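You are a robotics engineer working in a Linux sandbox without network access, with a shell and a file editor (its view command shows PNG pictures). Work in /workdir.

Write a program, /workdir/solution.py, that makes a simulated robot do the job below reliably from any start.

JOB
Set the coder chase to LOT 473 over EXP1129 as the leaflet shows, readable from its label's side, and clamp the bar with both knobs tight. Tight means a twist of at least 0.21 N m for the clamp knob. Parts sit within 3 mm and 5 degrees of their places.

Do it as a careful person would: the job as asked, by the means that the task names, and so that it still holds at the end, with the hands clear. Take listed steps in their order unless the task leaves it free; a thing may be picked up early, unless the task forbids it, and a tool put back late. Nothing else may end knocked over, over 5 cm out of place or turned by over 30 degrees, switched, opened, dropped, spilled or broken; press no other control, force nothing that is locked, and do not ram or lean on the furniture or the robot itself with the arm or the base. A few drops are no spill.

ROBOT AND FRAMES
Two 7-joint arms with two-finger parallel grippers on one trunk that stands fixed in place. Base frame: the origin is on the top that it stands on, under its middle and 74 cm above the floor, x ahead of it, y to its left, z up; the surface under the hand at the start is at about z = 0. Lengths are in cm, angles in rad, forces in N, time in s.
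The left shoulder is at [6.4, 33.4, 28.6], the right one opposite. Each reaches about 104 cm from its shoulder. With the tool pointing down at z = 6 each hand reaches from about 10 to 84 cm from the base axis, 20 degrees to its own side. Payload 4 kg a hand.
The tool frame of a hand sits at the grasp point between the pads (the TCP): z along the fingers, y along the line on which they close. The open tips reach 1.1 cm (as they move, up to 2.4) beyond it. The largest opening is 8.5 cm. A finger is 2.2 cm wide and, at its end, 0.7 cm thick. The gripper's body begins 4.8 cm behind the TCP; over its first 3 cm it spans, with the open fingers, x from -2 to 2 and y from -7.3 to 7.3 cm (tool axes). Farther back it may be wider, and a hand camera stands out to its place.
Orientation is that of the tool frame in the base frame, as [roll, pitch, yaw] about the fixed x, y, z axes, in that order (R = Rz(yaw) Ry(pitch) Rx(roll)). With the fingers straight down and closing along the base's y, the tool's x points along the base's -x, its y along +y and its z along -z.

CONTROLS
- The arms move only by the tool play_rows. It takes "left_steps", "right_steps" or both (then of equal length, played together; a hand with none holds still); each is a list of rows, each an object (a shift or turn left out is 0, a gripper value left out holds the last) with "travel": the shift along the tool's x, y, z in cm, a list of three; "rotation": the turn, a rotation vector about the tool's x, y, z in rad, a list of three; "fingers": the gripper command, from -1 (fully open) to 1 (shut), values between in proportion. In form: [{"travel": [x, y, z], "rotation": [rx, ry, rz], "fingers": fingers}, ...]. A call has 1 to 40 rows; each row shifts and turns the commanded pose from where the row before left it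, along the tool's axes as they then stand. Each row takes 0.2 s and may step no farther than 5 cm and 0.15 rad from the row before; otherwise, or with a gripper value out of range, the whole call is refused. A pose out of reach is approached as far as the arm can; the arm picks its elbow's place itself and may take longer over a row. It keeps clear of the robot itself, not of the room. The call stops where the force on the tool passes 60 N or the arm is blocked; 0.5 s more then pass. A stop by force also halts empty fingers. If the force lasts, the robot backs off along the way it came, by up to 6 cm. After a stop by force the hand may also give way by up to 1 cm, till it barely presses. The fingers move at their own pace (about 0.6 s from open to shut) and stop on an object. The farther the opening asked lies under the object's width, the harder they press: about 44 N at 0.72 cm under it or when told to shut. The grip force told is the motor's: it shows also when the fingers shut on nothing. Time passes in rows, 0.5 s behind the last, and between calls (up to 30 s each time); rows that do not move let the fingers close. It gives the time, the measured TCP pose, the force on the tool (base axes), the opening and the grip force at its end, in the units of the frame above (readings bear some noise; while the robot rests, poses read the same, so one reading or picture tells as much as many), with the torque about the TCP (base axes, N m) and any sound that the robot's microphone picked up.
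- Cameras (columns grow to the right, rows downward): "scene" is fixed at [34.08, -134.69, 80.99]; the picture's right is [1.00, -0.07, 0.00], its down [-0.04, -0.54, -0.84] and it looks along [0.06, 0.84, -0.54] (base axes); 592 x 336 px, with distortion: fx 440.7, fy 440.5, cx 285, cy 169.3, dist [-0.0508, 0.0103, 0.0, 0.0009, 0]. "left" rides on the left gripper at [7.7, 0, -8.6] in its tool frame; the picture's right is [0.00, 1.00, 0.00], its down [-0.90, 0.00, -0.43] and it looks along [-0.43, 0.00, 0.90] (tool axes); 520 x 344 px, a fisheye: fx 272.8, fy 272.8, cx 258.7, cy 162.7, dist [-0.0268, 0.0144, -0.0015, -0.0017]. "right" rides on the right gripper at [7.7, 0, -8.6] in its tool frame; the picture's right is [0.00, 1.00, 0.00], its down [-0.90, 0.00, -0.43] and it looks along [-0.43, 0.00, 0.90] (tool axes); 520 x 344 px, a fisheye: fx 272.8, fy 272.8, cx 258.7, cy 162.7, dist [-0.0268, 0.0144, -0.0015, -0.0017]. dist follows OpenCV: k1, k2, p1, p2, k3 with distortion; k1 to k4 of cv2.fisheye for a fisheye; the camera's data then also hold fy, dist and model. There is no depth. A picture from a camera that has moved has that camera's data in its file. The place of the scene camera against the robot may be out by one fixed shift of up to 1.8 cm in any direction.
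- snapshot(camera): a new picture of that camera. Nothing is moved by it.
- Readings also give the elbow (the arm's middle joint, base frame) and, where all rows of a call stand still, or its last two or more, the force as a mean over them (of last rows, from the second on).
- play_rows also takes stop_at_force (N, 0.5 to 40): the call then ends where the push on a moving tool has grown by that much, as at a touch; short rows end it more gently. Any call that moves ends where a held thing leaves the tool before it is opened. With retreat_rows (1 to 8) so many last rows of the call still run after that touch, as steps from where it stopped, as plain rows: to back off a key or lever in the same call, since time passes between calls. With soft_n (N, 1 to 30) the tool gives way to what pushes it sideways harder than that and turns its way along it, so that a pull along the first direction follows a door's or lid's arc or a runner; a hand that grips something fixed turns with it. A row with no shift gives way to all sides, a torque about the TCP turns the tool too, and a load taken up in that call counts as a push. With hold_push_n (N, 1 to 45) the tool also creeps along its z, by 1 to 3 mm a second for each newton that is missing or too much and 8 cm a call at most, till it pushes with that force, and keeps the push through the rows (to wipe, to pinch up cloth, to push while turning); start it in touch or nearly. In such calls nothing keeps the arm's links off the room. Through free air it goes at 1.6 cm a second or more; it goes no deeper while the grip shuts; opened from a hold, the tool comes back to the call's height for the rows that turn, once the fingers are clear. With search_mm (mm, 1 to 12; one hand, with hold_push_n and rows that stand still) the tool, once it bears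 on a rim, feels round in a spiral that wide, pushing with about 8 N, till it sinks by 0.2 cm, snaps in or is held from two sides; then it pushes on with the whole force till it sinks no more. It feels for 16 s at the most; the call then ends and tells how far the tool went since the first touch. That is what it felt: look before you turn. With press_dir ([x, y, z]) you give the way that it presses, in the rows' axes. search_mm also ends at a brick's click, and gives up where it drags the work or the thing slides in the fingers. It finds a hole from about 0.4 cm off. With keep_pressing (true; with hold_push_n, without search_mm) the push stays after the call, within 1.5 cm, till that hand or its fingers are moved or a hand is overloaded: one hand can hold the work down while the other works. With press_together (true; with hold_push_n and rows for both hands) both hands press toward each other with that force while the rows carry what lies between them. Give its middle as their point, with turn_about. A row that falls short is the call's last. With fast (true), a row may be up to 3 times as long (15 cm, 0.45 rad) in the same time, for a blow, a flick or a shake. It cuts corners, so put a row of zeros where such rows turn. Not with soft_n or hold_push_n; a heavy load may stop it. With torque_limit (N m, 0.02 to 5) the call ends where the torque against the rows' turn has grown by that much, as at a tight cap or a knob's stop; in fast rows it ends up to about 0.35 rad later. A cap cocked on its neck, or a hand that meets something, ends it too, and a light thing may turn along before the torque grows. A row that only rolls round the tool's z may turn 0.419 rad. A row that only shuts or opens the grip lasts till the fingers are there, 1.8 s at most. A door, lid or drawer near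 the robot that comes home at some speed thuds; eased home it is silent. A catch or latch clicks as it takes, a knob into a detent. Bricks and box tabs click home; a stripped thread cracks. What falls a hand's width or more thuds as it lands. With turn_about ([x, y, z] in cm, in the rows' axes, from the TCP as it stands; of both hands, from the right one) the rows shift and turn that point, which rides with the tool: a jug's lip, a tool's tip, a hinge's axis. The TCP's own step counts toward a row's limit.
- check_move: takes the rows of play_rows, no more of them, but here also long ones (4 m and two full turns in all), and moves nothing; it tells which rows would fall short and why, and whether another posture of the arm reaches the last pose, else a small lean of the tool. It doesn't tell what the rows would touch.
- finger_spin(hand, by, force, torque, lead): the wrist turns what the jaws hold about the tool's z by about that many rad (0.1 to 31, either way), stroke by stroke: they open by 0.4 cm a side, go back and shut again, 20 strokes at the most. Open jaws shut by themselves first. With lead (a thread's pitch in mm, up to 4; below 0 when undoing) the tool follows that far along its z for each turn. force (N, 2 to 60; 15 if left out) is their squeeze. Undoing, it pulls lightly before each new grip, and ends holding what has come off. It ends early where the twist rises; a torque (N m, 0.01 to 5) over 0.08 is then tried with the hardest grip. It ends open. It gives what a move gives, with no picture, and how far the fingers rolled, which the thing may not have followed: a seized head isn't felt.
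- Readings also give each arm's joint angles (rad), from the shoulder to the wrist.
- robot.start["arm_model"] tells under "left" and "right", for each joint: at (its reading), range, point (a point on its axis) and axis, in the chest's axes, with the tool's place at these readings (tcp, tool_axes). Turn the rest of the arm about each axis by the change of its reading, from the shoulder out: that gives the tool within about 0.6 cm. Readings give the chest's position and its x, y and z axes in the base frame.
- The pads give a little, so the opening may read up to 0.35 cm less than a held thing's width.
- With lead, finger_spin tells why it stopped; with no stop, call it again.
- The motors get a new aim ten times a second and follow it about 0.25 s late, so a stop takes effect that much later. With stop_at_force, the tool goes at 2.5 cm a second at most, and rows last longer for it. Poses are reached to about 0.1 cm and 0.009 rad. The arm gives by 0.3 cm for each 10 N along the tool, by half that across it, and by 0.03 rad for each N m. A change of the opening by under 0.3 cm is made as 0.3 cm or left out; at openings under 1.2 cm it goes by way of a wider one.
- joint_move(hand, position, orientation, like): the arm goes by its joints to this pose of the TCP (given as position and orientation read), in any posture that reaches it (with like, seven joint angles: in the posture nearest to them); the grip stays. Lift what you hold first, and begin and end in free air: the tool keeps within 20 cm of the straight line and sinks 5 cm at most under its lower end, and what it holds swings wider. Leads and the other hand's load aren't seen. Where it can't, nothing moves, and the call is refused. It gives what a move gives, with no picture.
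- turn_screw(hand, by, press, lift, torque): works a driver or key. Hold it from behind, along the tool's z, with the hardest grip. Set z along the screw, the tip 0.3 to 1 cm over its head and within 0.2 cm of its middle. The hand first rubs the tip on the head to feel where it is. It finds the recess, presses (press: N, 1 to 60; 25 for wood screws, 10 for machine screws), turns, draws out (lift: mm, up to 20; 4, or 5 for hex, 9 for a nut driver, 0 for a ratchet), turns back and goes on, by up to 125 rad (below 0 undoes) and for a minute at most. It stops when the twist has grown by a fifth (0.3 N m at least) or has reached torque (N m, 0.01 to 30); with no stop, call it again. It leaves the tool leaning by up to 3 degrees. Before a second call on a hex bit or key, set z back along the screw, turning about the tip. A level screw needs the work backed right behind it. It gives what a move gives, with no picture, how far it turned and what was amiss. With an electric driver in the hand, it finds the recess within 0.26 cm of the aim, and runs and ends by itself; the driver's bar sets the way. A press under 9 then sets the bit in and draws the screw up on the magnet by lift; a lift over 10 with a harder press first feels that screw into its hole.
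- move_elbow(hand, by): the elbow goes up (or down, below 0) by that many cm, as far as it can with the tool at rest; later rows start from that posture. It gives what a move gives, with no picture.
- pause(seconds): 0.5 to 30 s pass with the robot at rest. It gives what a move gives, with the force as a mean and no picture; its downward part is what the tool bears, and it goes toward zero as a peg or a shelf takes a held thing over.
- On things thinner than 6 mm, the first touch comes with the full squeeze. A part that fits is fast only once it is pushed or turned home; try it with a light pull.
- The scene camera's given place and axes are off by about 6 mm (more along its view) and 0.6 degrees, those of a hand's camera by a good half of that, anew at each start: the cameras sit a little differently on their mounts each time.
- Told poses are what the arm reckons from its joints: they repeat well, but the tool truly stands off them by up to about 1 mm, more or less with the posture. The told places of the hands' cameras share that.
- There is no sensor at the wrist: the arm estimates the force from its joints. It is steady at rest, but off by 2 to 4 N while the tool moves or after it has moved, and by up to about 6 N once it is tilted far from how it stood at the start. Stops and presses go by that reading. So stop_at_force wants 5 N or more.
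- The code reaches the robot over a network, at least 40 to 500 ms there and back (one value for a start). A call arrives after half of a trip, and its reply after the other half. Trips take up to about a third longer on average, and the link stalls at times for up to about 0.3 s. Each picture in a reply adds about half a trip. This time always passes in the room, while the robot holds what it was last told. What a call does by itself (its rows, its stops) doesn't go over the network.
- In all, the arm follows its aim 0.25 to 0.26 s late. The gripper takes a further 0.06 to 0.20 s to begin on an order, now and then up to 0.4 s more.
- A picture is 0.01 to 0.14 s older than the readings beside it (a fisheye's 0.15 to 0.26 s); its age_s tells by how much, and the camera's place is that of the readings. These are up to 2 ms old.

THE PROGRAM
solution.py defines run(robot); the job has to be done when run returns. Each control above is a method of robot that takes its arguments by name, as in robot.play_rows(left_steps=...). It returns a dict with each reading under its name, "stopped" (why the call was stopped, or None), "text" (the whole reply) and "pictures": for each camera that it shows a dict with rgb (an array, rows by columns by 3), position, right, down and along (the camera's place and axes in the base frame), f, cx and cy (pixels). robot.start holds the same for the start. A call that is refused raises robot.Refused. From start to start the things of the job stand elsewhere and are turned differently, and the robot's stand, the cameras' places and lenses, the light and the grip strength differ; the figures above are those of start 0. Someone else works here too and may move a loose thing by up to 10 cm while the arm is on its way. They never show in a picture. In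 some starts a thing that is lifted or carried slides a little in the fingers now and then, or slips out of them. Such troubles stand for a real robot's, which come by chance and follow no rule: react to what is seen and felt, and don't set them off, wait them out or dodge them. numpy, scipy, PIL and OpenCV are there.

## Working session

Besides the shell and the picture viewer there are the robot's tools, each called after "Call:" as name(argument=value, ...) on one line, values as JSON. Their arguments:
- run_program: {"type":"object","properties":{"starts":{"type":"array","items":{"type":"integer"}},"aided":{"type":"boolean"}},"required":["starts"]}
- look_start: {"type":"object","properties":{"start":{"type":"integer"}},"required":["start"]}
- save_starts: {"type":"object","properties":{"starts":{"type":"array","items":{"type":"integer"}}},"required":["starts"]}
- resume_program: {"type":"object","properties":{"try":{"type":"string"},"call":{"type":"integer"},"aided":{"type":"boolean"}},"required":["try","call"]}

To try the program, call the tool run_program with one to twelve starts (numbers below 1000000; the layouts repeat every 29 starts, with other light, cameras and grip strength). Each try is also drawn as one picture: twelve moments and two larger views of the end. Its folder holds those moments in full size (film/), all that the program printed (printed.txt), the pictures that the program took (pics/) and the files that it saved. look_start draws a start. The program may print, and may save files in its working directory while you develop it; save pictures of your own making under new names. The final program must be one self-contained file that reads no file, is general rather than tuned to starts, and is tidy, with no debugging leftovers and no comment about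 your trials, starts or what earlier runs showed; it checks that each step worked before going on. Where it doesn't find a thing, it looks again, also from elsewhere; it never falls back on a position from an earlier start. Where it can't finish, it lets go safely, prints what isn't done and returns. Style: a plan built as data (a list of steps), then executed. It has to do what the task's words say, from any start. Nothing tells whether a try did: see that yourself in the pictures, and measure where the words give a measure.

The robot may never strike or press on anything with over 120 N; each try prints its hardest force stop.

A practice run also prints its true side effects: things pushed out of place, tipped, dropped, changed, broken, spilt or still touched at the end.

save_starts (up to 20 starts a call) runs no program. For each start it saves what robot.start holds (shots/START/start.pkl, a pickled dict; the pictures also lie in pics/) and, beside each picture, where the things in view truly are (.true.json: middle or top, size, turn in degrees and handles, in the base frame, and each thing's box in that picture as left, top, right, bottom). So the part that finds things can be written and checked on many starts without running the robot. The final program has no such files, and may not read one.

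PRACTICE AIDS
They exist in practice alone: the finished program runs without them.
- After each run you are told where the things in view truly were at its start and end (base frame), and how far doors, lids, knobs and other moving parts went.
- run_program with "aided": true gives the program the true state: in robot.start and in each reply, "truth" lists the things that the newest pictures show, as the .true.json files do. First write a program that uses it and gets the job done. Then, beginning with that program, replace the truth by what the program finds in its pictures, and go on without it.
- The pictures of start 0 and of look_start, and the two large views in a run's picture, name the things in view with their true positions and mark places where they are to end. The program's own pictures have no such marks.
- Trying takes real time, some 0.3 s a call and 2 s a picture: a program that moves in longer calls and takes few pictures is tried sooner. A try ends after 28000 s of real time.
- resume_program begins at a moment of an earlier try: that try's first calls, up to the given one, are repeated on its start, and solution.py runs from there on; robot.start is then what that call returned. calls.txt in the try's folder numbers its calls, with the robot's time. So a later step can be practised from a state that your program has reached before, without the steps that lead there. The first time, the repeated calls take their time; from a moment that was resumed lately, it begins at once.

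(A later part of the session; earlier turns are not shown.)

```bash
cd /workdir; cat dev/p6_hand.py dev/p7_cell.py
```

```text
# ---------------------------------------------------------------- moving a hand

TRAVEL_FLOOR, HOVER = 7.4, 8.0
LONGEST_HOP = np.array([0.8] * 6 + [2.0])
NO_BALLS = np.zeros((0, 4))


def finger_command(opening):
    return float(np.clip(1 - 2 * opening / FULL_OPENING, -1, 1))


def rows_along(start, tools, pace):
    """Rows from the start through poses that lie close together; pace is the share of the longest allowed step."""
    def size(a, b):
        return max(np.divide(apart(a, b), (4.6, 0.14))) / pace

    rows, at = [], start
    for tool, later in zip(tools, [*tools[1:], None]):
        if later is None or size(at, later) > 1:
            count = math.ceil(size(at, tool) + 1e-9)
            stops = [at] + [between(at, tool, (i + 1) / count) for i in range(count)]
            rows += [{"travel": step[:3, 3].tolist(), "rotation": turn_vector(step[:3, :3]).tolist()}
                     for step in (inverse(a) @ b for a, b in zip(stops, stops[1:]))]
            at = tool
    return rows


def way_out(tool, rise=0.0):
    """Poses from a grip up to where the hand may travel: straight up by rise, then back along the fingers."""
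    back = (HOVER - rise) / max(-tool[2, 2], 0.5)
    return np.array([raised(tool, z) for z in np.arange(0, rise, 0.75)]
                    + [raised(tool, rise) @ frame((0, 0, -z)) for z in np.linspace(0, back, 9)])


def way_between(postures, free):
    """A short way from the first posture to the second, by way of the others, along legs for which free holds."""
    costs = np.linalg.norm((postures[:, None] - postures) * (LEVERS + 20), axis=-1)
    queue, done = [(0, 0, 0, [])], set()
    for _ in range(2500):
        while queue and queue[0][2] in done:
            heapq.heappop(queue)
        if not queue:
            break
        _, cost, node, path = heapq.heappop(queue)
        if not path or free(postures[path[-1]], postures[node]):
            if node == 1:
                return postures[path + [node]]
            done.add(node)
            for n in set(range(len(postures))) - done:
                total = cost + costs[node, n] + 5
                heapq.heappush(queue, (total + (2 if path else 1) * costs[n, 1], total, n, path + [node]))
    return None


class Hand:
    """One arm with its gripper, its camera and the part that it holds."""

    def __init__(self, cell, name):
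        self.cell, self.name, self.robot = cell, name, cell.robot
        self.arm = Arm(name, cell.robot.start)
        camera = Picture(cell.robot.start["pictures"][name], [])
        self.camera, self.pictures_taken = inverse(self.tool) @ camera.told, 1
        self.mount, self.calibrated = np.eye(4), False
        self.tint, self.last_picture = None, camera
        self.rest, self.failures = None, []
        self.berth, self.load, self.held_at = None, None, None

    def reading(self, key):
        return np.array(self.cell.readings[f"{self.name}_{key}"], float)

    @property
    def other(self):
        return next(hand for hand in self.cell.hands if hand is not self)

    @property
    def tool(self):
        return frame(self.reading("position"), Rotation.from_euler("xyz", self.reading("orientation")).as_rotvec())

    @property
    def opening(self):
        return float(self.reading("gripper_width"))

    def solids(self, tool=None):
        """The arm and hand as they stand, or as they would with the tool at that pose."""
        elbow = self.reading("elbow") if tool is None else self.arm.links(self.arm.posture(tool[None]))[1][0]
        tool = self.tool if tool is None else tool
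        return self.arm.solids(tool, elbow) + [box(tool, (-2.2, -7.3, -10), (2.2, 7.3, 2)),
                                               box(tool, (-6.5, -5, -19), (10, 5, -8))]

    def blockers(self, tool, opening):
        """What hides things from the hand's own camera."""
        return [*self.cell.fixtures, *self.arm.column(), *self.other.arm.column(), *finger_boxes(tool, opening)]

    def slack(self, poses, opening, load=NO_BALLS, among=None, other=None):
        """How much room each tool pose, or posture, has to spare; below zero it is too close or out of reach.

        A travelling hand stays above all that is low.  One that works among low solids keeps clear of each.
        Unless its solids are given, the other arm is taken to rest.
        """
        postures = self.arm.posture(poses) if poses.ndim == 3 else poses
        tools, elbows, wrists = self.arm.links(postures)
        balls = np.vstack([hand_balls(opening), load])
        centres = tools[:, None, :3, 3] + balls[:, :3] @ tools[:, :3, :3].transpose(0, 2, 1)
        links, link_radii = self.arm.link_balls(elbows, wrists)
        own = len(balls) - len(load)
        margin = 1.0 if among is None else 0.0
        gaps = [20 * self.arm.room(postures)]
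        gaps += [(solid.distance(centres) - balls[:, 3]).min(axis=1) - 1 - margin for solid in self.arm.column()]
        other = self.other.solids(self.other.rest) if other is None else other
        for solid, keep in [(s, 0.8) for s in self.cell.fixtures + other[:2]] + [(s, 2.0) for s in other[2:]]:
            gaps.append((solid.distance(centres) - balls[:, 3]).min(axis=1) - keep - margin)
            gaps.append((solid.distance(links) - link_radii).min(axis=1) - keep + 0.3)
        if among is None:
            gaps.append((centres[..., 2] - balls[:, 3]).min(axis=1) - TRAVEL_FLOOR)
        else:
            gaps.append((centres[:, :own, 2] - balls[:own, 3]).min(axis=1) - 0.1)
            gaps += [(solid.distance(centres) - balls[:, 3]).min(axis=1) - 0.25 for solid in among]
        return np.min(gaps, axis=0)

    def shunned(self, tool):
        """What speaks against a pose because the hand has failed to get to one like it."""
        return 4.0 * sum(max(np.divide(apart(tool, failed), (3, 0.1))) < 1 for failed in self.failures)

    def load_balls(self):
        return NO_BALLS if self.load is None else self.load.balls(self.held_at)

    def route(self, goal, opening):
        """A short way to the goal through free air, as the postures between which the joints go straight."""
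        other, load = self.other.solids(), self.load_balls()

        def slack(postures):
            return self.slack(postures, opening, load, other=other)

        ends = np.array([self.reading("joint angles"), self.arm.posture(goal[None])[0]])
        least = min(slack(ends).min(), 0) - 0.15
        if slack(sweep(*ends)).min() > least:
            return ends
        dice = np.random.default_rng(len(self.failures))
        a, b = self.arm.polar(self.tool), self.arm.polar(goal)
        for wide in (1, 1.5, 2):
            near = a + (b - a) * np.clip(dice.uniform(-1, 2, (400, 6)), 0, 1) + (0, 0, 4 * wide, 0, 0, 0)
            near += dice.normal(0, wide, near.shape) * (0.3, 8, 8, 0.8, 0.1, 0.1) * dice.random((400, 1))
            far = dice.uniform((-2.6, 20, 16, -2.8, 0, 0), (2.6, 60, 46, 2.8, 0, 0), (150, 6))
            nodes = self.arm.posture(self.arm.from_polar(np.vstack([near, far])))
            way = way_between(np.vstack([ends, nodes[slack(nodes) > 0.3]]),
                              lambda *leg: slack(sweep(*leg)).min() > least)
            if way is not None:
                return way
        raise Trouble(f"no free way for the {self.name} hand")

    def call(self, control, **arguments):
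        try:
            self.cell.readings = reply = getattr(self.robot, control)(**arguments)
        except self.robot.Refused as refusal:
            raise Declined(f"{control} was refused: {refusal}") from refusal
        if self.load is not None:
            self.load.pose = self.tool @ self.held_at
            if self.opening < self.berth.grip.width - 0.7:
                part, self.load = self.load, None
                self.cell.forget(part)
                raise Trouble(f"{part} slipped out of the fingers")
        return reply

    def play(self, rows, **options):
        return self.call("play_rows", **{f"{self.name}_steps": rows}, **options)

    def follow(self, tools, pace=1.0, opening=None):
        """Moves through poses in free air, after the robot has confirmed that it reaches them."""
        tools = list(tools)
        while tools:
            count = len(tools)
            while len(rows_along(self.tool, tools[:count], pace)) > 38:
                count = count * 3 // 4
            rows, tools = rows_along(self.tool, tools[:count], pace) + [{}], tools[count:]
            verdict = self.robot.check_move(**{f"{self.name}_steps": rows})["text"]
            if "fall short" in verdict:
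                raise Trouble(verdict)
            if opening is not None:
                rows[0]["fingers"] = finger_command(opening)
            stopped = self.play(rows)["stopped"]
            if stopped:
                raise Trouble(f"the {self.name} hand was stopped: {stopped}")

    def feel(self, tools, force=8.0):
        """Moves slowly through poses; tells whether it got to the last without touching anything."""
        stopped = self.play(rows_along(self.tool, list(tools), 0.25) + [{}], stop_at_force=force)["stopped"]
        D('feel', six(inverse(tools[-1]) @ self.tool), self.reading("contact_force"))  #D
        return not stopped and apart(self.tool, tools[-1])[0] < 0.45

    def hop(self, posture):
        """Goes by its joints to a posture near by or, where the robot declines that, by rows along the same way."""
        tools = self.arm.links(sweep(self.reading("joint angles"), posture))[0]
        orientation = Rotation.from_matrix(tools[-1, :3, :3]).as_euler("xyz")
        try:
            stopped = self.call("joint_move", hand=self.name, position=tools[-1, :3, 3].tolist(),
                                orientation=orientation.tolist(), like=posture.tolist())["stopped"]
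        except Declined:
            return self.follow(tools[1:])
        if np.abs(posture - self.reading("joint angles")).max() > 0.3: D('posture', self.name, posture, self.reading("joint angles"))  #D
        if stopped:
            raise Trouble(f"the {self.name} hand was stopped: {stopped}")

    def travel(self, goal, opening=None):
        """Goes to a pose above the parts, with the other arm out of the way."""
        if self.rest is not goal:
            self.other.withdraw()
            self.cell.busy = self
        if opening is not None and abs(opening - self.opening) > 0.2:
            self.set_fingers(opening)
        try:
            route = self.route(goal, self.opening)
            for a, b in zip(route, route[1:]):
                for posture in np.linspace(a, b, math.ceil(np.abs((b - a) / LONGEST_HOP).max() + 1e-9) + 1)[1:]:
                    self.hop(posture)
        except Trouble:
            self.failures.append(goal)
            raise

    def withdraw(self):
        if self.rest is not None and max(np.divide(apart(self.tool, self.rest), (2, 0.2))) > 1:
            self.travel(self.rest)

    def set_fingers(self, opening):
        self.play([{"fingers": finger_command(opening)}])

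    def leave(self):
        """Goes up from its berth, the way that has room, to where it may travel."""
        top = self.berth.way_in()[0][2, 3]
        if self.tool[2, 3] < top - 0.5:
            way = way_out(self.tool, self.berth.rise)
            self.follow(way[1:max(np.count_nonzero(way[:, 2, 3] < top + 0.3), 2)], 0.5)

    def let_go(self):
        self.load = None
        self.set_fingers(self.berth.opening)
        self.leave()

    def picture(self):
        """A new picture.  The camera's place on the tool is kept as a mean, since the readings bear some noise."""
        data = self.robot.snapshot(camera=self.name)["pictures"][self.name]
        blockers = self.blockers(self.tool, self.opening) + self.other.solids() + self.solids()[2:4]
        self.last_picture = picture = Picture(data, blockers, self.tint)
        self.pictures_taken += 1
        self.camera = between(self.camera, inverse(self.tool) @ picture.told, 1 / self.pictures_taken)
        picture.pose = picture.told @ self.mount
        picture.tool = picture.told @ inverse(self.camera)
        return picture

    def preview(self, tool, opening):
        """A stand-in for the picture from that pose, to tell what it would show."""
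        picture = copy.copy(self.last_picture)
        picture.pose, picture.blockers = tool @ self.camera, self.blockers(tool, opening)
        return picture


# ---------------------------------------------------------------- knowing where things are

NEEDED = collections.Counter([*"LOT473EXP1129", "bar", "knob", "knob"])
READABLE = 6.5


def aimed(spot, yaw, lean, distance, camera):
    """The tool pose that shows the spot above the fingers, at that distance from the camera."""
    tool = pointing_down(0, 0, 0, yaw, lean)
    return shifted(tool, spot - apply(tool @ camera, np.array([0, -0.15, 0.99]) * distance))


class Cell:
    """The robot and what it knows of the bench."""

    def __init__(self, robot):
        self.robot, self.readings = robot, robot.start
        self.fixtures, self.trays, self.parts, self.pictures = list(MAST), [], [], []
        self.leaflet, self.top, self.chase = None, None, Part("chase", np.eye(4))
        self.filled, self.last_seen, self.busy = {}, {}, None
        self.bank = sign_bank()
        self.hands = [Hand(self, name) for name in ("left", "right")]

    def loose(self):
        return [p for p in self.parts if not p.placed and p is not self.chase
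                and all(p is not hand.load for hand in self.hands)]

    def low_solids(self, near, without=(), reach=26):
        """The solids of the trays and parts round a pose."""
        solids = self.trays + [solid for part in self.parts if part not in without for solid in part.solids()]
        return [solid for solid in solids if solid.distance(near[:3, 3]) < reach]

    def scene_picture(self, data):
        return Picture(data, self.fixtures + [solid for hand in self.hands for solid in hand.solids()])

    def look_round(self):
        """Both hands draw in, rise and turn; that shows the leaflet, the wall, the trays and the bench's top."""
        pictures = self.pictures or [self.scene_picture(self.robot.start["pictures"]["scene"])]
        height, spin = (46, 1.1) if len(pictures) // 7 % 2 else (38, 2.1)
        for hand in self.hands:
            bearing, _, _, now = hand.arm.polar(hand.tool)[:4]
            tools = hand.arm.from_polar(np.array([(bearing, 33, height, angle, 0, 0)
                                                  for angle in (now, math.copysign(spin, now))]))
            hand.follow(tools[:1])
            hand.hop(hand.arm.posture(tools)[1])
        pictures.append(self.scene_picture(self.robot.snapshot(camera="scene")["pictures"]["scene"]))
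        for hand in self.hands:
            own, step = [hand.picture()], frame(rotvec=hand.arm.polar(hand.tool)[3] * UP)
            for _ in range(2):
                hand.follow([hand.tool @ step])
                own.append(hand.picture())
            hand.tint = np.median([picture.tint for picture in own])
            pictures += own
        self.pictures, self.leaflet = pictures, find_leaflet(pictures)
        if self.leaflet is None:
            raise Trouble("the leaflet is not in sight")
        for picture in pictures:
            picture.blockers += leaflet_solids(self.leaflet)
        wall = find_wall(pictures, self.leaflet)
        self.fixtures = MAST + leaflet_solids(self.leaflet) + [box(wall, (-200, 0, -10), (200, 50, 200))]
        half = np.array([*TRAY_HALF, 0]) + 0.4
        self.trays = [box(tray, -half, (*half[:2], TRAY_TOP)) for tray in find_trays(pictures)]
        self.top = mosaic(pictures, REACHED, lambda p: bench_shows(p, REACHED))[0] > 0.5
        self.choose_rests()

    def choose_rests(self):
        """Each arm rests high up and swung away from the other one as far as the wall lets it."""
        for hand in self.hands:
            tools = hand.arm.from_polar(np.array([(bearing, 41, 41, 0, 0, 0) for bearing in span(1.2, 0.05)]))
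            room = hand.slack(tools, FULL_OPENING, other=[])
            clear = np.linalg.norm(tools[:, :3, 3] - hand.other.arm.shoulder, axis=1)
            hand.rest = tools[np.argmax(50 * np.minimum(room, 2) + clear)]

    def view(self, targets, weights, spots, distance, hands=None, avoid=()):
        """Takes a picture from where a hand sees most of the targets sharply; avoid lists yaws already used."""
        sharp = 0.7 * self.hands[0].last_picture.focal[0] / distance
        options = []
        for hand in hands or self.hands:
            views = list(itertools.product(spots, np.arange(0, 2 * math.pi, math.pi / 8), (0.0, 0.3, 0.7, -0.35)))
            tools = np.array([aimed(*view, distance, hand.camera) for view in views])
            postures = hand.arm.posture(tools)
            moves = np.linalg.norm((postures - hand.reading("joint angles")) * (50, 50, 30, 40, 20, 20, 25), axis=1)
            free = hand.slack(postures, hand.opening, hand.load_balls()) > 0.5
            for (_, yaw, lean), tool, move in itertools.compress(zip(views, tools, moves), free):
                picture = hand.preview(tool, hand.opening)
                gain = weights @ (picture.sees(targets) * np.clip(picture.sharpness(targets) / sharp, 0, 1) ** 4)
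                effort = move + 150 * abs(lean - 0.1)
                fresh = min([abs(wrap(yaw - used)) for used in avoid] + [2.0]) / 2
                options.append((gain * fresh / (1 + effort / 400), hand, tool))
        for worth, hand, tool in sorted(options, key=lambda option: -option[0])[:12]:
            with contextlib.suppress(Trouble):
                if worth > 0:
                    hand.travel(tool)
                    return hand.picture()
        raise Trouble("no camera gets a view")

    def forget(self, part):
        """The part is not where it was thought to be; older pictures would mislead the search for it."""
        D('forget', str(part), xyy(part.pose))  #D
        if part in self.parts:
            self.parts.remove(part)
        self.last_seen[part.sign or part.kind], self.pictures = part.pose, []

    def take_in(self, picture):
        """Notes and returns the blocks and knobs that a picture shows; forgets parts where it shows the bare bench."""
        fixed = self.trays + [solid for part in self.parts if part not in self.loose() for solid in part.solids()]
        for part in self.loose():
            face = part.face()
            if (picture.sharpness(face).min() > 5 and picture.sees(face, fixed).all()
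                    and bench_shows(picture, face).all() and np.ptp(picture.at(picture.light, face)) < 0.25):
                self.forget(part)
        shown = []
        for seen in find_blocks(picture, self.bank) + find_knobs(picture, fixed):
            foot = seen.pose[:3, 3] * (1, 1, 0.6)
            if any(tray.distance(foot) < 0 for tray in self.trays):
                seen.sign = "spare"
            elif any(solid.distance(foot) < 0.4 for solid in fixed + self.fixtures):
                continue
            same = [p for p in self.loose() if p.kind == seen.kind and apart(p.pose, seen.pose)[0] < 1.9]
            if not same:
                D('new', seen.kind, seen.sign, xyy(seen.pose), seen.match, seen.sharpness)  #D
                self.parts.append(seen)
            elif same[0] not in shown and seen.sharpness > min(same[0].sharpness, READABLE):
                seen.pose = min(seen.likes(seen.pose), key=lambda pose: apart(pose, same[0].pose)[1])
                vars(same[0]).update(vars(seen))
            shown += same[:1] or [seen]
        return shown

    def lacking(self):
        return NEEDED - collections.Counter(part.sign or part.kind for part in self.parts)

    def spot_plates(self):
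        """Tells the chase and the bar, where they are not known, from all the latest pictures together."""
        if self.pictures and self.chase not in self.parts:
            pose, score = find_chase(self.pictures)
            D('chase', xyy(pose), score)  #D
            if score > 70:
                self.move_chase(pose)
                self.parts = [part for part in self.parts if part.placed
                              or self.chase.solids()[0].distance(part.pose[:3, 3] * (1, 1, 0)) > 0] + [self.chase]
        if self.pictures and self.chase in self.parts and self.lacking()["bar"]:
            pose, score = find_bar(self.pictures, self.chase.solids() + self.trays)
            D('bar', xyy(pose), score)  #D
            if score > 80:
                self.parts.append(Part("bar", pose))

    def search(self, found, near=None):
        """Looks over the bench from close by, from a spot outward, until found() gives something; returns that."""
        points = apply(self.leaflet, lattice(span(57, 3), np.arange(-57, 12, 3), TYPE_HEIGHT)).reshape(-1, 3)
        points = points[np.all([solid.distance(points) > 1 for solid in self.fixtures + self.trays], axis=0)]
        centre = apply(self.leaflet, (0, -20, 0)) if near is None else near[:3, 3]
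        away = np.linalg.norm(points - centre, axis=1)
        weights = 1 / (1 + (away / (40 if near is None else 12)) ** 4)
        on_top = cv2.morphologyEx(self.top.astype(np.uint8), cv2.MORPH_CLOSE, np.ones((41, 41), np.uint8))
        weights *= 0.05 + on_top[lattice_index(REACHED, points)]
        crowd = np.exp(-(np.linalg.norm(points[:, None] - points, axis=-1) / 10) ** 2)
        for _ in range(24):
            self.spot_plates()
            result = found()
            if result:
                return result
            spots = points[np.argsort(-crowd @ weights)[[0, 6]]]
            try:
                picture = self.view(points, weights, spots, 30)
            except Trouble:
                weights *= 1 - crowd[np.argmax(crowd @ weights)]
                continue
            self.pictures = self.pictures[-20:] + [picture]
            if self.chase in self.parts:
                self.take_in(picture)
            weights *= np.where(picture.sees(points) & (picture.sharpness(points) > READABLE), 0.03, 1.0)
        return found()

    def on_chase(self):
        """What stands up from the chase, in the chase's axes."""
        return self.chase.boxes()[1:] + [Box(inverse(self.chase.pose) @ solid.pose, solid.half)
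                                         for part in self.parts if part.placed for solid in part.solids()]

    def fit_chase(self, picture):
        """Corrects the chase's pose, and that of what is set in it, from a picture taken above it."""
        pose, met = fit_outlines([picture], self.chase.pose, chase_outlines(self.filled),
                                 (0.3, 0.3, 0.02, 0.001, 0.001, 0.02), (0.5, 0.25, 0.15), self.on_chase())
        D('chase fit', six(inverse(self.chase.pose) @ pose), met)  #D
        if met[:2].sum() < (1.1 if len(self.filled) < 8 else 0.55):
            self.forget(self.chase)
            raise Trouble("the chase is not where it was")
        self.move_chase(pose)

    def move_chase(self, pose):
        for part in self.parts:
            if part.placed:
                part.pose = pose @ inverse(self.chase.pose) @ part.pose
        self.chase.pose = pose

    def calibrate(self, hand):
        """Finds how the hand's camera truly sits on its mount, from pictures of the chase from all round."""
        targets = apply(self.chase.pose, lattice(span(12, 2), span(5, 2.5))).reshape(-1, 3)
        pictures = []
        for x, distance in ((-4, 27), (4, 27), (0, 21), (0, 24)):
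            used = [yaw_of(picture.tool) for picture in pictures]
            pictures.append(self.view(targets, np.ones(len(targets)), apply(self.chase.pose, [(x, 0, 0)]), distance,
                                      [hand], used))
        pose = flat(*self.chase.pose[:2, 3], yaw_of(self.chase.pose), CHASE_TOP)
        pose = pose if self.filled else label_in_front(pictures, pose)
        mount, pose, met = fit_mount(pictures, pose, chase_outlines(self.filled), self.on_chase())
        D('mount', hand.name, six(mount), six(pose), met)  #D
        if met < 0.5:
            self.forget(self.chase)
            raise Trouble("the chase is not where it was")
        hand.mount, hand.calibrated = mount, True
        self.move_chase(pose)
```

```bash
cd /workdir; cat dev/p8_grips.py
```

```text
# ---------------------------------------------------------------- choosing grips

RELAY_COST = 3.0
STROKE_ANGLE = 2 * math.pi / 5


@dataclass(eq=False)
class Grip:
    """The tool's pose in a part's axes, the width between the fingers, and how much is to be said against it."""
    tool: np.ndarray
    width: float
    cost: float


def pinch(point, yaw, lean, beyond, width, cost):
    """The grip whose finger tips reach so far beyond a point of the part."""
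    return Grip(pointing_down(*point, yaw, lean) @ frame((0, 0, beyond - tip_reach(width))), width, cost)


def block_grips():
    """The best grip takes the head by its ends, a little to the right, so the fingers pass the block set before it."""
    for quarter in range(4):
        yaw, width = quarter * math.pi / 2, 2 * HEAD_HALF[1 - quarter % 2]
        if quarter % 2 == 0:
            yield pinch((0.25, 0, -0.75), yaw, 0, 0.45, width, 0)
        for lean in (0, 0.16, 0.32, 0.48, 0.64, 0.79, -0.16, -0.32, -0.55, -0.79):
            yield pinch((0, 0, -0.75), yaw, lean, 0.15, width, 0.5 + 2 * abs(lean) + (lean < 0))


def fallen_grips():
    """Aslant, a lying block can be stood up and one on its head laid down; other grips only get it to a better place."""
    for quarter, side in itertools.product(range(4), (1, -1)):
        yaw, across = quarter * math.pi / 2, 1 - quarter % 2
        for lean, cost in ((0.79, 0), (0.68, 0.3), (0.9, 0.3), (1.2, 1), (1.57, 1), (1.95, 1.2), (2.36, 1.5)):
            yield pinch((0, 0, -0.75), yaw, side * lean, -0.1, 2 * HEAD_HALF[across], cost)
        for lean, cost in ((2.36, 0), (2.75, 1)):
            yield pinch((0, 0, -2.7), yaw, side * lean, 0.1, 2 * SHANK_HALF[across], cost)
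        for lean in (0, 0.5, -0.5):
            lengthways = pinch((0, 0, 0), side * math.pi / 2, lean, 0, TYPE_HEIGHT, 1.5 + abs(lean))
            lengthways.tool = flat(0, 0, yaw, -TYPE_HEIGHT / 2) @ frame(rotvec=(0, math.pi / 2, 0)) @ lengthways.tool
            yield lengthways


GRIPS = {
    "type": list(block_grips()),
    "fallen": list(fallen_grips()),
    "bar": [pinch((x, 0, -0.5), 0, lean, 0.22 - 0.8 * lean, 2 * BAR_HALF[1], x - 1.8 + 8 * lean)
            for x in (1.8, 3.2, 4.6) for lean in (0, 0.2)],
    "knob": [pinch((0, 0, 0.45 * abs(lean) - 0.95), 0, lean, 0.3, 3.0, 5 * abs(lean))
             for lean in (0, 0.25, -0.25, 0.5, 0.65, 0.79)],
}


@dataclass(eq=False)
class Berth:
    """A hand at a part that has the given pose, with the opening and the way out for which there is room."""
    hand: Hand
    grip: Grip
    pose: np.ndarray
    opening: float
    rise: float
    cost: float

    def way_in(self, pose=None):
        return way_out((self.pose if pose is None else pose) @ self.grip.tool, self.rise)[::-1]


def from_above(pose, grip):
    return (pose @ grip.tool)[2, 2] < -0.6


def berths(cell, part, poses, hands=None, grips=None, plays=(2.0, 1.2, 0.7), rises=(4.3, 1.0), cost=0.0, nearer=0.0):
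    """All the ways in which a hand can stand at the part, were it at one of these poses.

    With nearer, the fingers may come that much closer to the things round it.
    """
    among, found = [solid.grown(-nearer) for solid in cell.low_solids(poses[0], [part])], []
    for hand, pose, grip in itertools.product(hands or cell.hands, poses, grips or GRIPS[part.kind]):
        tool, load = pose @ grip.tool, part.balls(inverse(grip.tool))
        if not from_above(pose, grip) or hand.arm.room(hand.arm.posture(tool[None]))[0] < 0:
            continue
        for rise, play in itertools.product(rises, plays):
            way = way_out(tool, rise)
            slack = min(hand.slack(way, grip.width + play, among=among).min(),
                        hand.slack(way[:1], grip.width, among=among)[0])
            if slack > 0 and hand.slack(way[-1:], grip.width + play, load)[0] > -1:
                reach = hand.arm.room(hand.arm.posture(way)).min()
                price = cost + grip.cost + 0.5 * (plays[0] - play) + 0.2 * (rises[0] - rise) + max(1 - 8 * reach, 0)
                found.append(Berth(hand, grip, pose, grip.width + play, rise, price + hand.shunned(way[-1])))
                break
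    return sorted(found, key=lambda berth: berth.cost)


def taking_berths(cell, part, poses, hands=None, grips=None):
    return berths(cell, part, poses, hands, grips) or berths(cell, part, poses, hands, grips, (0.6,), nearer=0.4)


def free_spots(cell, part, towards):
    """Spots of bare bench with room to set the part down and take it up again, the handiest first."""
    radius = 15 if part.kind == "bar" else 5
    bare = cv2.erode(cv2.morphologyEx(cell.top.astype(np.uint8), cv2.MORPH_CLOSE, np.ones((13, 13), np.uint8)),
                     cv2.getStructuringElement(cv2.MORPH_ELLIPSE, (21, 21)))
    spots = REACHED[::6, ::6][bare[::6, ::6] > 0]
    solids = cell.fixtures + [hand.arm.column()[0] for hand in cell.hands] + cell.low_solids(part.pose, [part], 200)
    room = np.min([solid.distance(spots + 2 * UP) for solid in solids], axis=0)
    detour = np.linalg.norm(spots - part.pose[:3, 3], axis=1) + np.linalg.norm(spots - towards[:3, 3], axis=1)
    order = np.argsort(detour - 8 * np.minimum(room, radius + 3))
    return spots[order][room[order] > (3 if part.kind == "bar" else radius)]


def resting_poses(cell, part, spot, rest):
    """The poses in which the part has room to rest on that spot."""
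    solids = cell.low_solids(frame(spot), [part]) + cell.fixtures
    poses = [flat(*spot[:2], yaw) @ rest for yaw in np.arange(0, 2 * math.pi, math.pi / 4)]
    return [pose for pose in poses if min(solid.distance(part.balls(pose)[:, :3]).min() for solid in solids) > 3]


def roomy_berths(cell, part, poses, hands=None, grips=None):
    return berths(cell, part, poses, hands, grips, (2.0,), (4.3,))


@dataclass
class Carry:
    """A hand takes a part at one berth and leaves it at another."""
    cost: float = math.inf
    take: Berth = None
    leave: Berth = None

    def or_cheaper(self, cell, take, leave, later=0.0):
        hand = take.hand
        spin = np.ptp(hand.arm.posture(np.array([take.pose, leave.pose]) @ take.grip.tool)[:, 6])
        cost = take.cost + leave.cost + later + 0.4 * (hand is not cell.busy) + (not hand.calibrated) + 0.05 * spin
        return Carry(cost, take, leave) if cost < self.cost else self


def plan_relay(cell, part, takes, rest, towards, onward, best, fair):
    """The best carry so far, or a cheaper one to a free spot, where onward(pose) tells the cost of going on.

    The longer the search lasts, the more it settles for above a fair cost.
    """
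    takes = [take for take in takes if from_above(rest, take.grip)][:6]
    for count, spot in enumerate(free_spots(cell, part, towards)[:150] if takes else ()):
        if best.cost < fair + count / 15:
            break
        for pose in resting_poses(cell, part, spot, rest):
            later = onward(pose) + RELAY_COST
            for take in takes if later < best.cost else ():
                for leave in roomy_berths(cell, part, [pose], [take.hand], [take.grip]):
                    best = best.or_cheaper(cell, take, leave, later)
    return best


def plan_carry(cell, part, ends):
    """How to carry the part to one of the ends, or to a free spot for a change of grip."""
    def onward(pose):
        return next((again.cost + end.cost for end in ends[:4]
                     for again in roomy_berths(cell, part, part.likes(pose), [end.hand], [end.grip])), math.inf)

    takes, best = taking_berths(cell, part, part.likes(part.pose)), Carry()
    if not takes or not ends:
        raise Trouble(f"no hand has room to {'set' if takes else 'take'} {part}")
    for take, end in itertools.product(takes, ends):
        if take.hand is end.hand and take.grip is end.grip:
            best = best.or_cheaper(cell, take, end)
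    fair = takes[0].cost + ends[0].cost + ends[0].grip.cost + RELAY_COST + 1.5
    best = plan_relay(cell, part, takes, UPRIGHT[part.kind], ends[0].pose, onward, best, fair)
    if best.take is None:
        raise Trouble(f"there is no way to carry {part}")
    return best


def plan_righting(cell, part):
    """How to stand a fallen block up or, failing that, to lay it where that can be done."""
    aslant = [grip for grip in GRIPS["fallen"] if from_above(UPRIGHT["type"], grip)]
    takes, best = taking_berths(cell, part, part.likes(part.pose)), Carry()
    for rest, grips in ((UPRIGHT["type"], GRIPS["type"][:1]), (LYING[0], aslant), (LYING[1], aslant)):
        def onward(pose):
            return min((berth.cost for berth in roomy_berths(cell, part, part.likes(pose), None, grips)),
                       default=math.inf)
        best = plan_relay(cell, part, takes, rest, part.pose, onward, best, RELAY_COST + 4)
        if best.take is not None:
            return best
    raise Trouble(f"no hand has room to take {part}")


def spare_berth(cell, hand):
    """Where the hand can put the part that it holds on the bench."""
    part, grip = hand.load, hand.berth.grip
    rest = next(rest for rest in (UPRIGHT.get(part.kind, UPRIGHT["type"]), *LYING, ON_ITS_HEAD,
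                                  *(lying @ flat(0, 0, math.pi) for lying in LYING)) if from_above(rest, grip))
    for spot in free_spots(cell, part, part.pose)[:100]:
        poses = resting_poses(cell, part, spot, rest)
        found = poses and [berth for berth in roomy_berths(cell, part, poses, [hand], [grip])
                           if not hand.shunned(berth.way_in()[0])]
        if found:
            return min(found, key=lambda berth: berth.cost + apart(berth.pose, part.pose)[1])
    raise Trouble(f"there is no room to put {part} down")


def pocket_berths(cell, part, seat):
    """Where the fingers have no room beside the other blocks, they let go above them and the block slides home."""
    found = berths(cell, part, [seat], plays=(0.8,), rises=(3.0,))
    for short in (1.15, 1.5):
        early = berths(cell, part, [raised(seat, short)], plays=(0.8,), rises=(3 - short,), cost=4 * short)
        found += [berth for berth in early if not any(b.hand is berth.hand and b.grip is berth.grip for b in found)]
    return sorted(found, key=lambda berth: berth.cost)


def bar_berths(cell, part, seat):
    return berths(cell, part, part.likes(seat), plays=(1.2,), rises=(3.3,))


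def knob_berths(cell, part, seat):
    return berths(cell, part, part.likes(seat), None, GRIPS["knob"][:4], (1.2,), (3.0,))


def stroke(knob, grip):
    """The tool's poses as it turns a knob clockwise, from half a stroke before its pose to half a stroke behind."""
    return np.array([knob @ flat(0, 0, -angle) @ grip.tool for angle in span(STROKE_ANGLE / 2, STROKE_ANGLE / 10)])


def turning_berths(cell, part, seat):
    """The berths at a knob on its stud that leave room for a stroke, the roomiest first."""
    found, among = [], cell.low_solids(seat, [part])
    for berth in knob_berths(cell, part, seat):
        hand, tools = berth.hand, stroke(berth.pose, berth.grip)
        if hand.slack(tools, berth.opening, among=among).min() > 0:
            room = hand.slack(np.array([raised(tool, 2) for tool in tools]), berth.opening, among=[]).min()
            berth.cost += max(1 - room / 2, 0) + 0.3 * (hand is not cell.busy) + 1.0 * (not hand.calibrated)
            found.append(berth)
    return sorted(found, key=lambda berth: berth.cost)
```

```bash
cd /workdir; cat dev/p9_job.py
```

```text
# ---------------------------------------------------------------- handling the parts

ON_THE_BENCH = (0.2, 0.2, 0, 0, 0, 0.05)


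def look_at(cell, hand, part):
    """Corrects the pose of a loose part from a picture taken above it."""
    picture, name = hand.picture(), str(part)
    shows = part in cell.take_in(picture)
    if part.kind == "bar" and part in cell.parts:
        part.pose, shows = fit_part(picture, part, part.pose, (1, 1, 0, 0, 0, 0.1))
    if not shows:
        cell.forget(part)
    if not shows or str(part) != name:
        raise Trouble(f"{name} is not where it was")


def take(cell, part, berth):
    """Looks at the part from above it, grips it where it now is and lifts it."""
    hand, part.pose, part.look = berth.hand, berth.pose, None
    hand.travel(berth.way_in()[0], berth.opening)
    if part.kind != "fallen":
        look_at(cell, hand, part)
    D('take', hand.name, str(part), six(inverse(berth.pose) @ part.pose), xyy(part.pose), part.match, berth.opening, six(berth.grip.tool))  #D
    again = taking_berths(cell, part, [part.pose], [hand], [berth.grip])
    if not again or max(np.divide(apart(part.pose, berth.pose), (2.5, 0.4))) > 1:
        raise Trouble(f"{part} has to be taken in another way")
    hand.berth = berth = again[0]
    way = berth.way_in()
    hand.follow(way[:6], 0.6, berth.opening)
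    if hand.feel(way[6:]):
        hand.set_fingers(0)
        D('gripped', hand.opening, hand.reading("gripper_force"))  #D
        picture = hand.picture()
        pose, shows = fit_part(picture, part, part.pose, ON_THE_BENCH)
        if shows and -0.45 < hand.opening - berth.grip.width < 0.25:
            hand.load, hand.held_at = part, inverse(picture.tool) @ pose
            if part.kind == "type":
                hand.held_at[:3, :3] = berth.grip.tool[:3, :3].T
                part.look = face_look(picture, picture.tool @ hand.held_at)
            D('held', six(berth.grip.tool @ hand.held_at))  #D
            hand.leave()
            return
        if not shows:
            cell.forget(part)
    else:
        hand.failures.append(way[0])
    hand.let_go()
    raise Trouble(f"{part} was not gripped")


def measure_load(hand):
    """Corrects where the held part sits in the fingers, between which it can slide and turn; returns the picture."""
    picture, part = hand.picture(), hand.load
    expected, across = picture.tool @ hand.held_at, np.abs(hand.held_at[1, :3])
    spread = np.r_[(0.12, 0.12, 0.5) * (1.1 - across), 0.005 + 0.1 * across]
    pose, shows = fit_part(picture, part, expected, (0, 0, 0.5, 0, 0, 0) if part.kind == "knob" else spread)
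    D('load', six(inverse(expected) @ pose))  #D
    if shows:
        hand.held_at = inverse(picture.tool) @ pose
    picture.blockers += Part(part.kind, picture.tool @ hand.held_at).solids()
    return picture, shows


def set_down(cell, berth):
    """Stands the held part on the bench."""
    hand, part = berth.hand, berth.hand.load
    hand.travel(berth.way_in()[0])
    picture, _ = measure_load(hand)
    cell.take_in(picture)
    if not berths(cell, part, [berth.pose], [hand], [berth.grip], (1.2,), (berth.rise,)):
        raise Trouble(f"the place for {part} is taken")
    hand.berth = berth
    way = way_out(berth.pose @ inverse(hand.held_at), berth.rise)[::-1]
    hand.follow(way[:6], 0.6)
    hand.feel([*way[6:], raised(way[-1], -0.4)], 6)
    hand.let_go()
    part.pose = berth.pose


def examine(cell, spot):
    """The block that has fallen at that spot, as pictures from three sides show it; None if there is none."""
    hands, pictures = [hand for hand in cell.hands if hand.calibrated], []
    for _ in range(3):
        used = [yaw_of(picture.tool) for picture in pictures]
        pictures.append(cell.view(spot[None], np.ones(1), [spot], 22, hands, used))
        cell.take_in(pictures[-1])
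    part = fit_silhouettes(pictures, spot, cell.low_solids(frame(spot)), (UPRIGHT["type"], *LYING, ON_ITS_HEAD))
    D('examined', part.match, part.pose[:3, 3], part.pose[:3, 2])  #D
    return part if part.match > 0.72 and part.pose[2, 2] < 0.5 else None


def wanted(cell, kind, sign=""):
    """A loose part of that kind.  If none is known it is looked for, and fallen blocks are stood up to be read."""
    def known():
        return [part for part in cell.loose() if (part.kind, part.sign) == (kind, sign)]

    def suspects():
        return [spot for picture in cell.pictures[-1:] if kind == "type"
                for spot in find_fallen(picture, cell.low_solids(picture.pose, reach=90))
                if all(np.linalg.norm(spot - other) > 2.5 for other in cleared)]

    cleared = []
    for _ in range(8):
        found = cell.search(lambda: known() or suspects(), cell.last_seen.get(sign or kind))
        if known():
            return max(known(), key=lambda part: part.match)
        if not found:
            break
        fallen, cell.pictures = examine(cell, found[0]), []
        if fallen is None:
            cleared.append(found[0])
        else:
            carry = plan_righting(cell, fallen)
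            take(cell, fallen, carry.take)
            set_down(cell, carry.leave)
            cell.last_seen[sign] = fallen.pose
    raise Trouble(f"{Part(kind, None, sign)} is not in sight")


def bring(cell, part, seat, berths_for):
    """Gets the part into a hand with a grip that suits its seat, which is given in the chase's axes.

    The hand ends above the seat.
    """
    for _ in range(6):
        ends = berths_for(cell, part, cell.chase.pose @ seat)
        carry = plan_carry(cell, part, ends)
        hand = carry.take.hand
        if not hand.calibrated:
            cell.calibrate(hand)
            continue
        take(cell, part, carry.take)
        if carry.leave in ends:
            hand.travel(carry.leave.way_in()[0])
            hand.berth = carry.leave
            return hand
        set_down(cell, carry.leave)
    raise Trouble(f"{part} cannot be brought to its place")


def lower_into_place(cell, hand, entry, beyond=0.0):
    """Lowers the held part to its berth, feeling for the way in where it meets an edge entry above that."""
    part, berth = hand.load, hand.berth
    place = inverse(cell.chase.pose) @ berth.pose
    for _ in range(3):
        picture, shows = measure_load(hand)
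        cell.fit_chase(picture)
        goal = cell.chase.pose @ place @ inverse(hand.held_at)
        way = way_out(goal, berth.rise)[::-1]
        if not shows or apart(goal, berth.pose @ berth.grip.tool)[1] > 0.25:
            raise Trouble(f"{part} has slid too far in the fingers")
        hand.follow([tool for tool in way if tool[2, 3] > goal[2, 3] + entry + 0.5], 0.5)
        hand.feel([raised(goal, -beyond)])
        if (hand.tool - goal)[2, 3] > entry / 2:
            hand.play([{}] * 2, hold_push_n=6, search_mm=4, press_dir=(-hand.tool[2, :3]).tolist())
            D('searched', six(inverse(goal) @ hand.tool), [(k, v) for k, v in cell.readings.items() if not k.startswith(('left', 'right', 'chest', 'text', 'pict'))])  #D
        if (hand.tool - goal)[2, 3] < entry / 2:
            return
        hand.leave()
    raise Trouble(f"{part} does not go into its place")


def check_seat(cell, hand, part, seat):
    """How high the part stands above its seat; None if it shows there neither from the hand's place nor from another."""
    def seen_in(picture):
        place = cell.chase.pose @ seat
        pose, shows = fit_part(picture, part, place, (0.04, 0.04, 0.5, 0.003, 0.003, 0.02))
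        D('seated', six(inverse(place) @ pose), shows)  #D
        return (pose - place)[2, 3] if shows else None

    part.look = None
    height = seen_in(hand.picture())
    if height is None:
        spot = (cell.chase.pose @ seat)[None, :3, 3]
        picture = cell.view(spot, np.ones(1), spot, 21, [hand], [yaw_of(hand.tool)])
        cell.fit_chase(picture)
        height = seen_in(picture)
    return height


def press_home(cell, hand, seat):
    """Pushes a block down with the shut fingers."""
    tool = hand.berth.way_in()[0]
    hand.travel(tool, 0)
    tool = frame((cell.chase.pose @ seat - tool)[:3, 3] - tip_reach(0) * tool[:3, 2]) @ tool
    hand.follow([raised(tool, 4)], 0.5)
    hand.feel([tool], 12)
    hand.leave()
    hand.set_fingers(hand.berth.opening)


def recover(cell):
    """After a trouble, the hands end empty and above the parts, and the chase's place is known."""
    for hand in cell.hands:
        if hand.load:
            hand.play([{}])
            hand.leave()
        elif hand.berth:
            hand.let_go()
    if cell.leaflet is not None and not cell.search(lambda: cell.chase in cell.parts, cell.last_seen.get("chase")):
        raise Trouble("the chase is not in sight")
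    for hand in cell.hands:
        if hand.load:
            set_down(cell, spare_berth(cell, hand))


# ---------------------------------------------------------------- the steps of the job

LEAD, THREAD_LENGTH, TWIST = 0.125, 0.78, 0.4


def survey(cell):
    if cell.leaflet is None:
        cell.look_round()
    cell.search(lambda: cell.chase in cell.parts and not cell.lacking())
    if cell.chase not in cell.parts:
        raise Trouble("the chase is not in sight")


def set_type(cell, sign, pocket):
    part, seat = wanted(cell, "type", sign), pocket_place(pocket)
    hand = bring(cell, part, seat, pocket_berths)
    short = (hand.berth.pose - cell.chase.pose @ seat)[2, 3]
    lower_into_place(cell, hand, TYPE_HEIGHT - HEAD_HEIGHT - short)
    hand.let_go()
    height = check_seat(cell, hand, part, seat)
    if height is not None and height > 0.45:
        press_home(cell, hand, seat)
        height = check_seat(cell, hand, part, seat)
    if height is None or height > 0.45:
        cell.forget(part)
        raise Trouble(f"{part} does not sit in its pocket")
    part.pose, part.placed, cell.filled[pocket] = cell.chase.pose @ seat, True, part


def lay_bar(cell):
    part, seat = wanted(cell, "bar"), frame((0, 0, SHOULDER + BAR_HEIGHT))
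    hand = bring(cell, part, seat, bar_berths)
    lower_into_place(cell, hand, STUD_TIP - SHOULDER, 0.2)
    hand.let_go()
    height = check_seat(cell, hand, part, seat)
    if height is None or height > 0.45:
        cell.forget(part)
        raise Trouble("the bar does not lie on the type")
    part.pose, part.placed = cell.chase.pose @ seat, True


def knob_place(x):
    return frame((x, 0, SHOULDER + BAR_HEIGHT + KNOB_HEIGHT))


def put_knob(cell, x):
    part, seat = wanted(cell, "knob"), raised(knob_place(x), THREAD_LENGTH)
    hand = bring(cell, part, seat, knob_berths)
    lower_into_place(cell, hand, STUD_TIP - SHOULDER - BAR_HEIGHT - THREAD_LENGTH, 0.3)
    hand.let_go()
    height = check_seat(cell, hand, part, seat)
    if height is None:
        cell.forget(part)
        raise Trouble("the knob does not sit on its stud")
    part.pose, part.placed = cell.chase.pose @ seat, True


def turn_tight(hand, part, knob, lowest):
    """Turns the knob between the fingers, stroke by stroke, until the twist has risen to TWIST three times over.

    After each stroke the hand takes for the stud's axis the place to which the knob has drawn it.
    """
    grip, stops, way = hand.berth.grip, 0, stroke(knob, hand.berth.grip)
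    for _ in range(round(2 * math.pi / STROKE_ANGLE * (THREAD_LENGTH / LEAD + 4))):
        at = int(np.argmin([apart(hand.tool, tool)[1] for tool in way]))
        hand.follow(way[max(at - 1, 0)::-1])
        hand.set_fingers(0)
        if hand.opening < grip.width - 0.7:
            raise Trouble("the knob is not between the fingers")
        stopped = hand.play(rows_along(way[0], list(way[1:]), 0.5 if stops else 1), torque_limit=TWIST)["stopped"]
        stops = stops + 1 if stopped and "torque" in stopped else 0
        held = hand.tool @ inverse(grip.tool)
        sunk = (STROKE_ANGLE / 2 - yaw_of(inverse(knob) @ held)) / (2 * math.pi) * LEAD
        D('stroke', stops, hand.opening, hand.reading("moment")[2], hand.reading("contact_force"), hand.reading("joint angles")[2], six(inverse(knob) @ held))  #D
        knob = shifted(knob, (*(held - knob)[:2, 3] / 2, max(-sunk, lowest - knob[2, 3])))
        part.pose, way = shifted(part.pose, (0, 0, (knob - part.pose)[2, 3])), stroke(knob, grip)
        hand.set_fingers(hand.berth.opening)
        if stops == 3:
            return hand.follow(way[1:len(way) // 2 + 1])
    raise Trouble("the knob does not get tight")


def tighten_knob(cell, x):
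    seat = knob_place(x)
    part = min(cell.parts, key=lambda p: apart(p.pose, cell.chase.pose @ seat)[0] + 99 * (p.kind != "knob"))
    berth = next(iter(turning_berths(cell, part, cell.chase.pose @ seat)), None)
    if berth is None:
        raise Trouble("no hand has room to turn the knob")
    hand, place = berth.hand, inverse(cell.chase.pose) @ berth.pose
    if not hand.calibrated:
        cell.calibrate(hand)
    hand.travel(berth.way_in()[0], berth.opening)
    hand.berth = berth
    cell.fit_chase(hand.picture())
    lowest = (cell.chase.pose @ seat)[2, 3]
    knob = raised(cell.chase.pose @ place, part.pose[2, 3] - lowest)
    way = berth.way_in(knob)
    hand.follow(way[1:-3], 0.6)
    if not hand.feel(way[-3:]):
        raise Trouble("the fingers do not get round the knob")
    try:
        turn_tight(hand, part, knob, lowest)
    except Trouble:
        hand.failures.append(berth.way_in()[0])
        raise
    hand.leave()
    height = check_seat(cell, hand, part, seat)
    if part.pose[2, 3] > lowest + 0.2 and (height is None or height > 0.4):
        raise Trouble("the knob sticks before it is down")


def clear_hands(cell):
    for hand in cell.hands:
        hand.withdraw()


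LINES = ("LOT 473", "EXP1129")
PLAN = [
    ("find the parts", survey),
    *((f"set {sign} in line {row + 1}", set_type, sign, (row, column))
      for row, line in enumerate(LINES) for column, sign in enumerate(line) if sign != " "),
    ("lay the bar over the studs", lay_bar),
    ("put a knob on the left stud", put_knob, -STUD_X),
    ("put a knob on the right stud", put_knob, STUD_X),
    ("tighten the left knob", tighten_knob, -STUD_X),
    ("tighten the right knob", tighten_knob, STUD_X),
    ("clear the hands", clear_hands),
]


def attempt(cell, name, step, *arguments):
    """Does a step, and does it again after a trouble; tells whether it is done."""
    for count in range(8):
        try:
            if count:
                recover(cell)
            step(cell, *arguments)
            return True
        except Trouble as trouble:
            print(f"{name}: {trouble}")
            D('TROUBLE', trouble)  #D
    return False


def run(robot):
    cell = Cell(robot)
    for index, step in enumerate(PLAN):
        if SKIP(cell, index): continue  #D
        if not attempt(cell, *step):
            for last_step in (recover, clear_hands):
                with contextlib.suppress(Trouble):
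                    last_step(cell)
            print("Not done:", "; ".join(name for name, *_ in PLAN[index:]))
            return
    print("The chase is set and clamped.")
```

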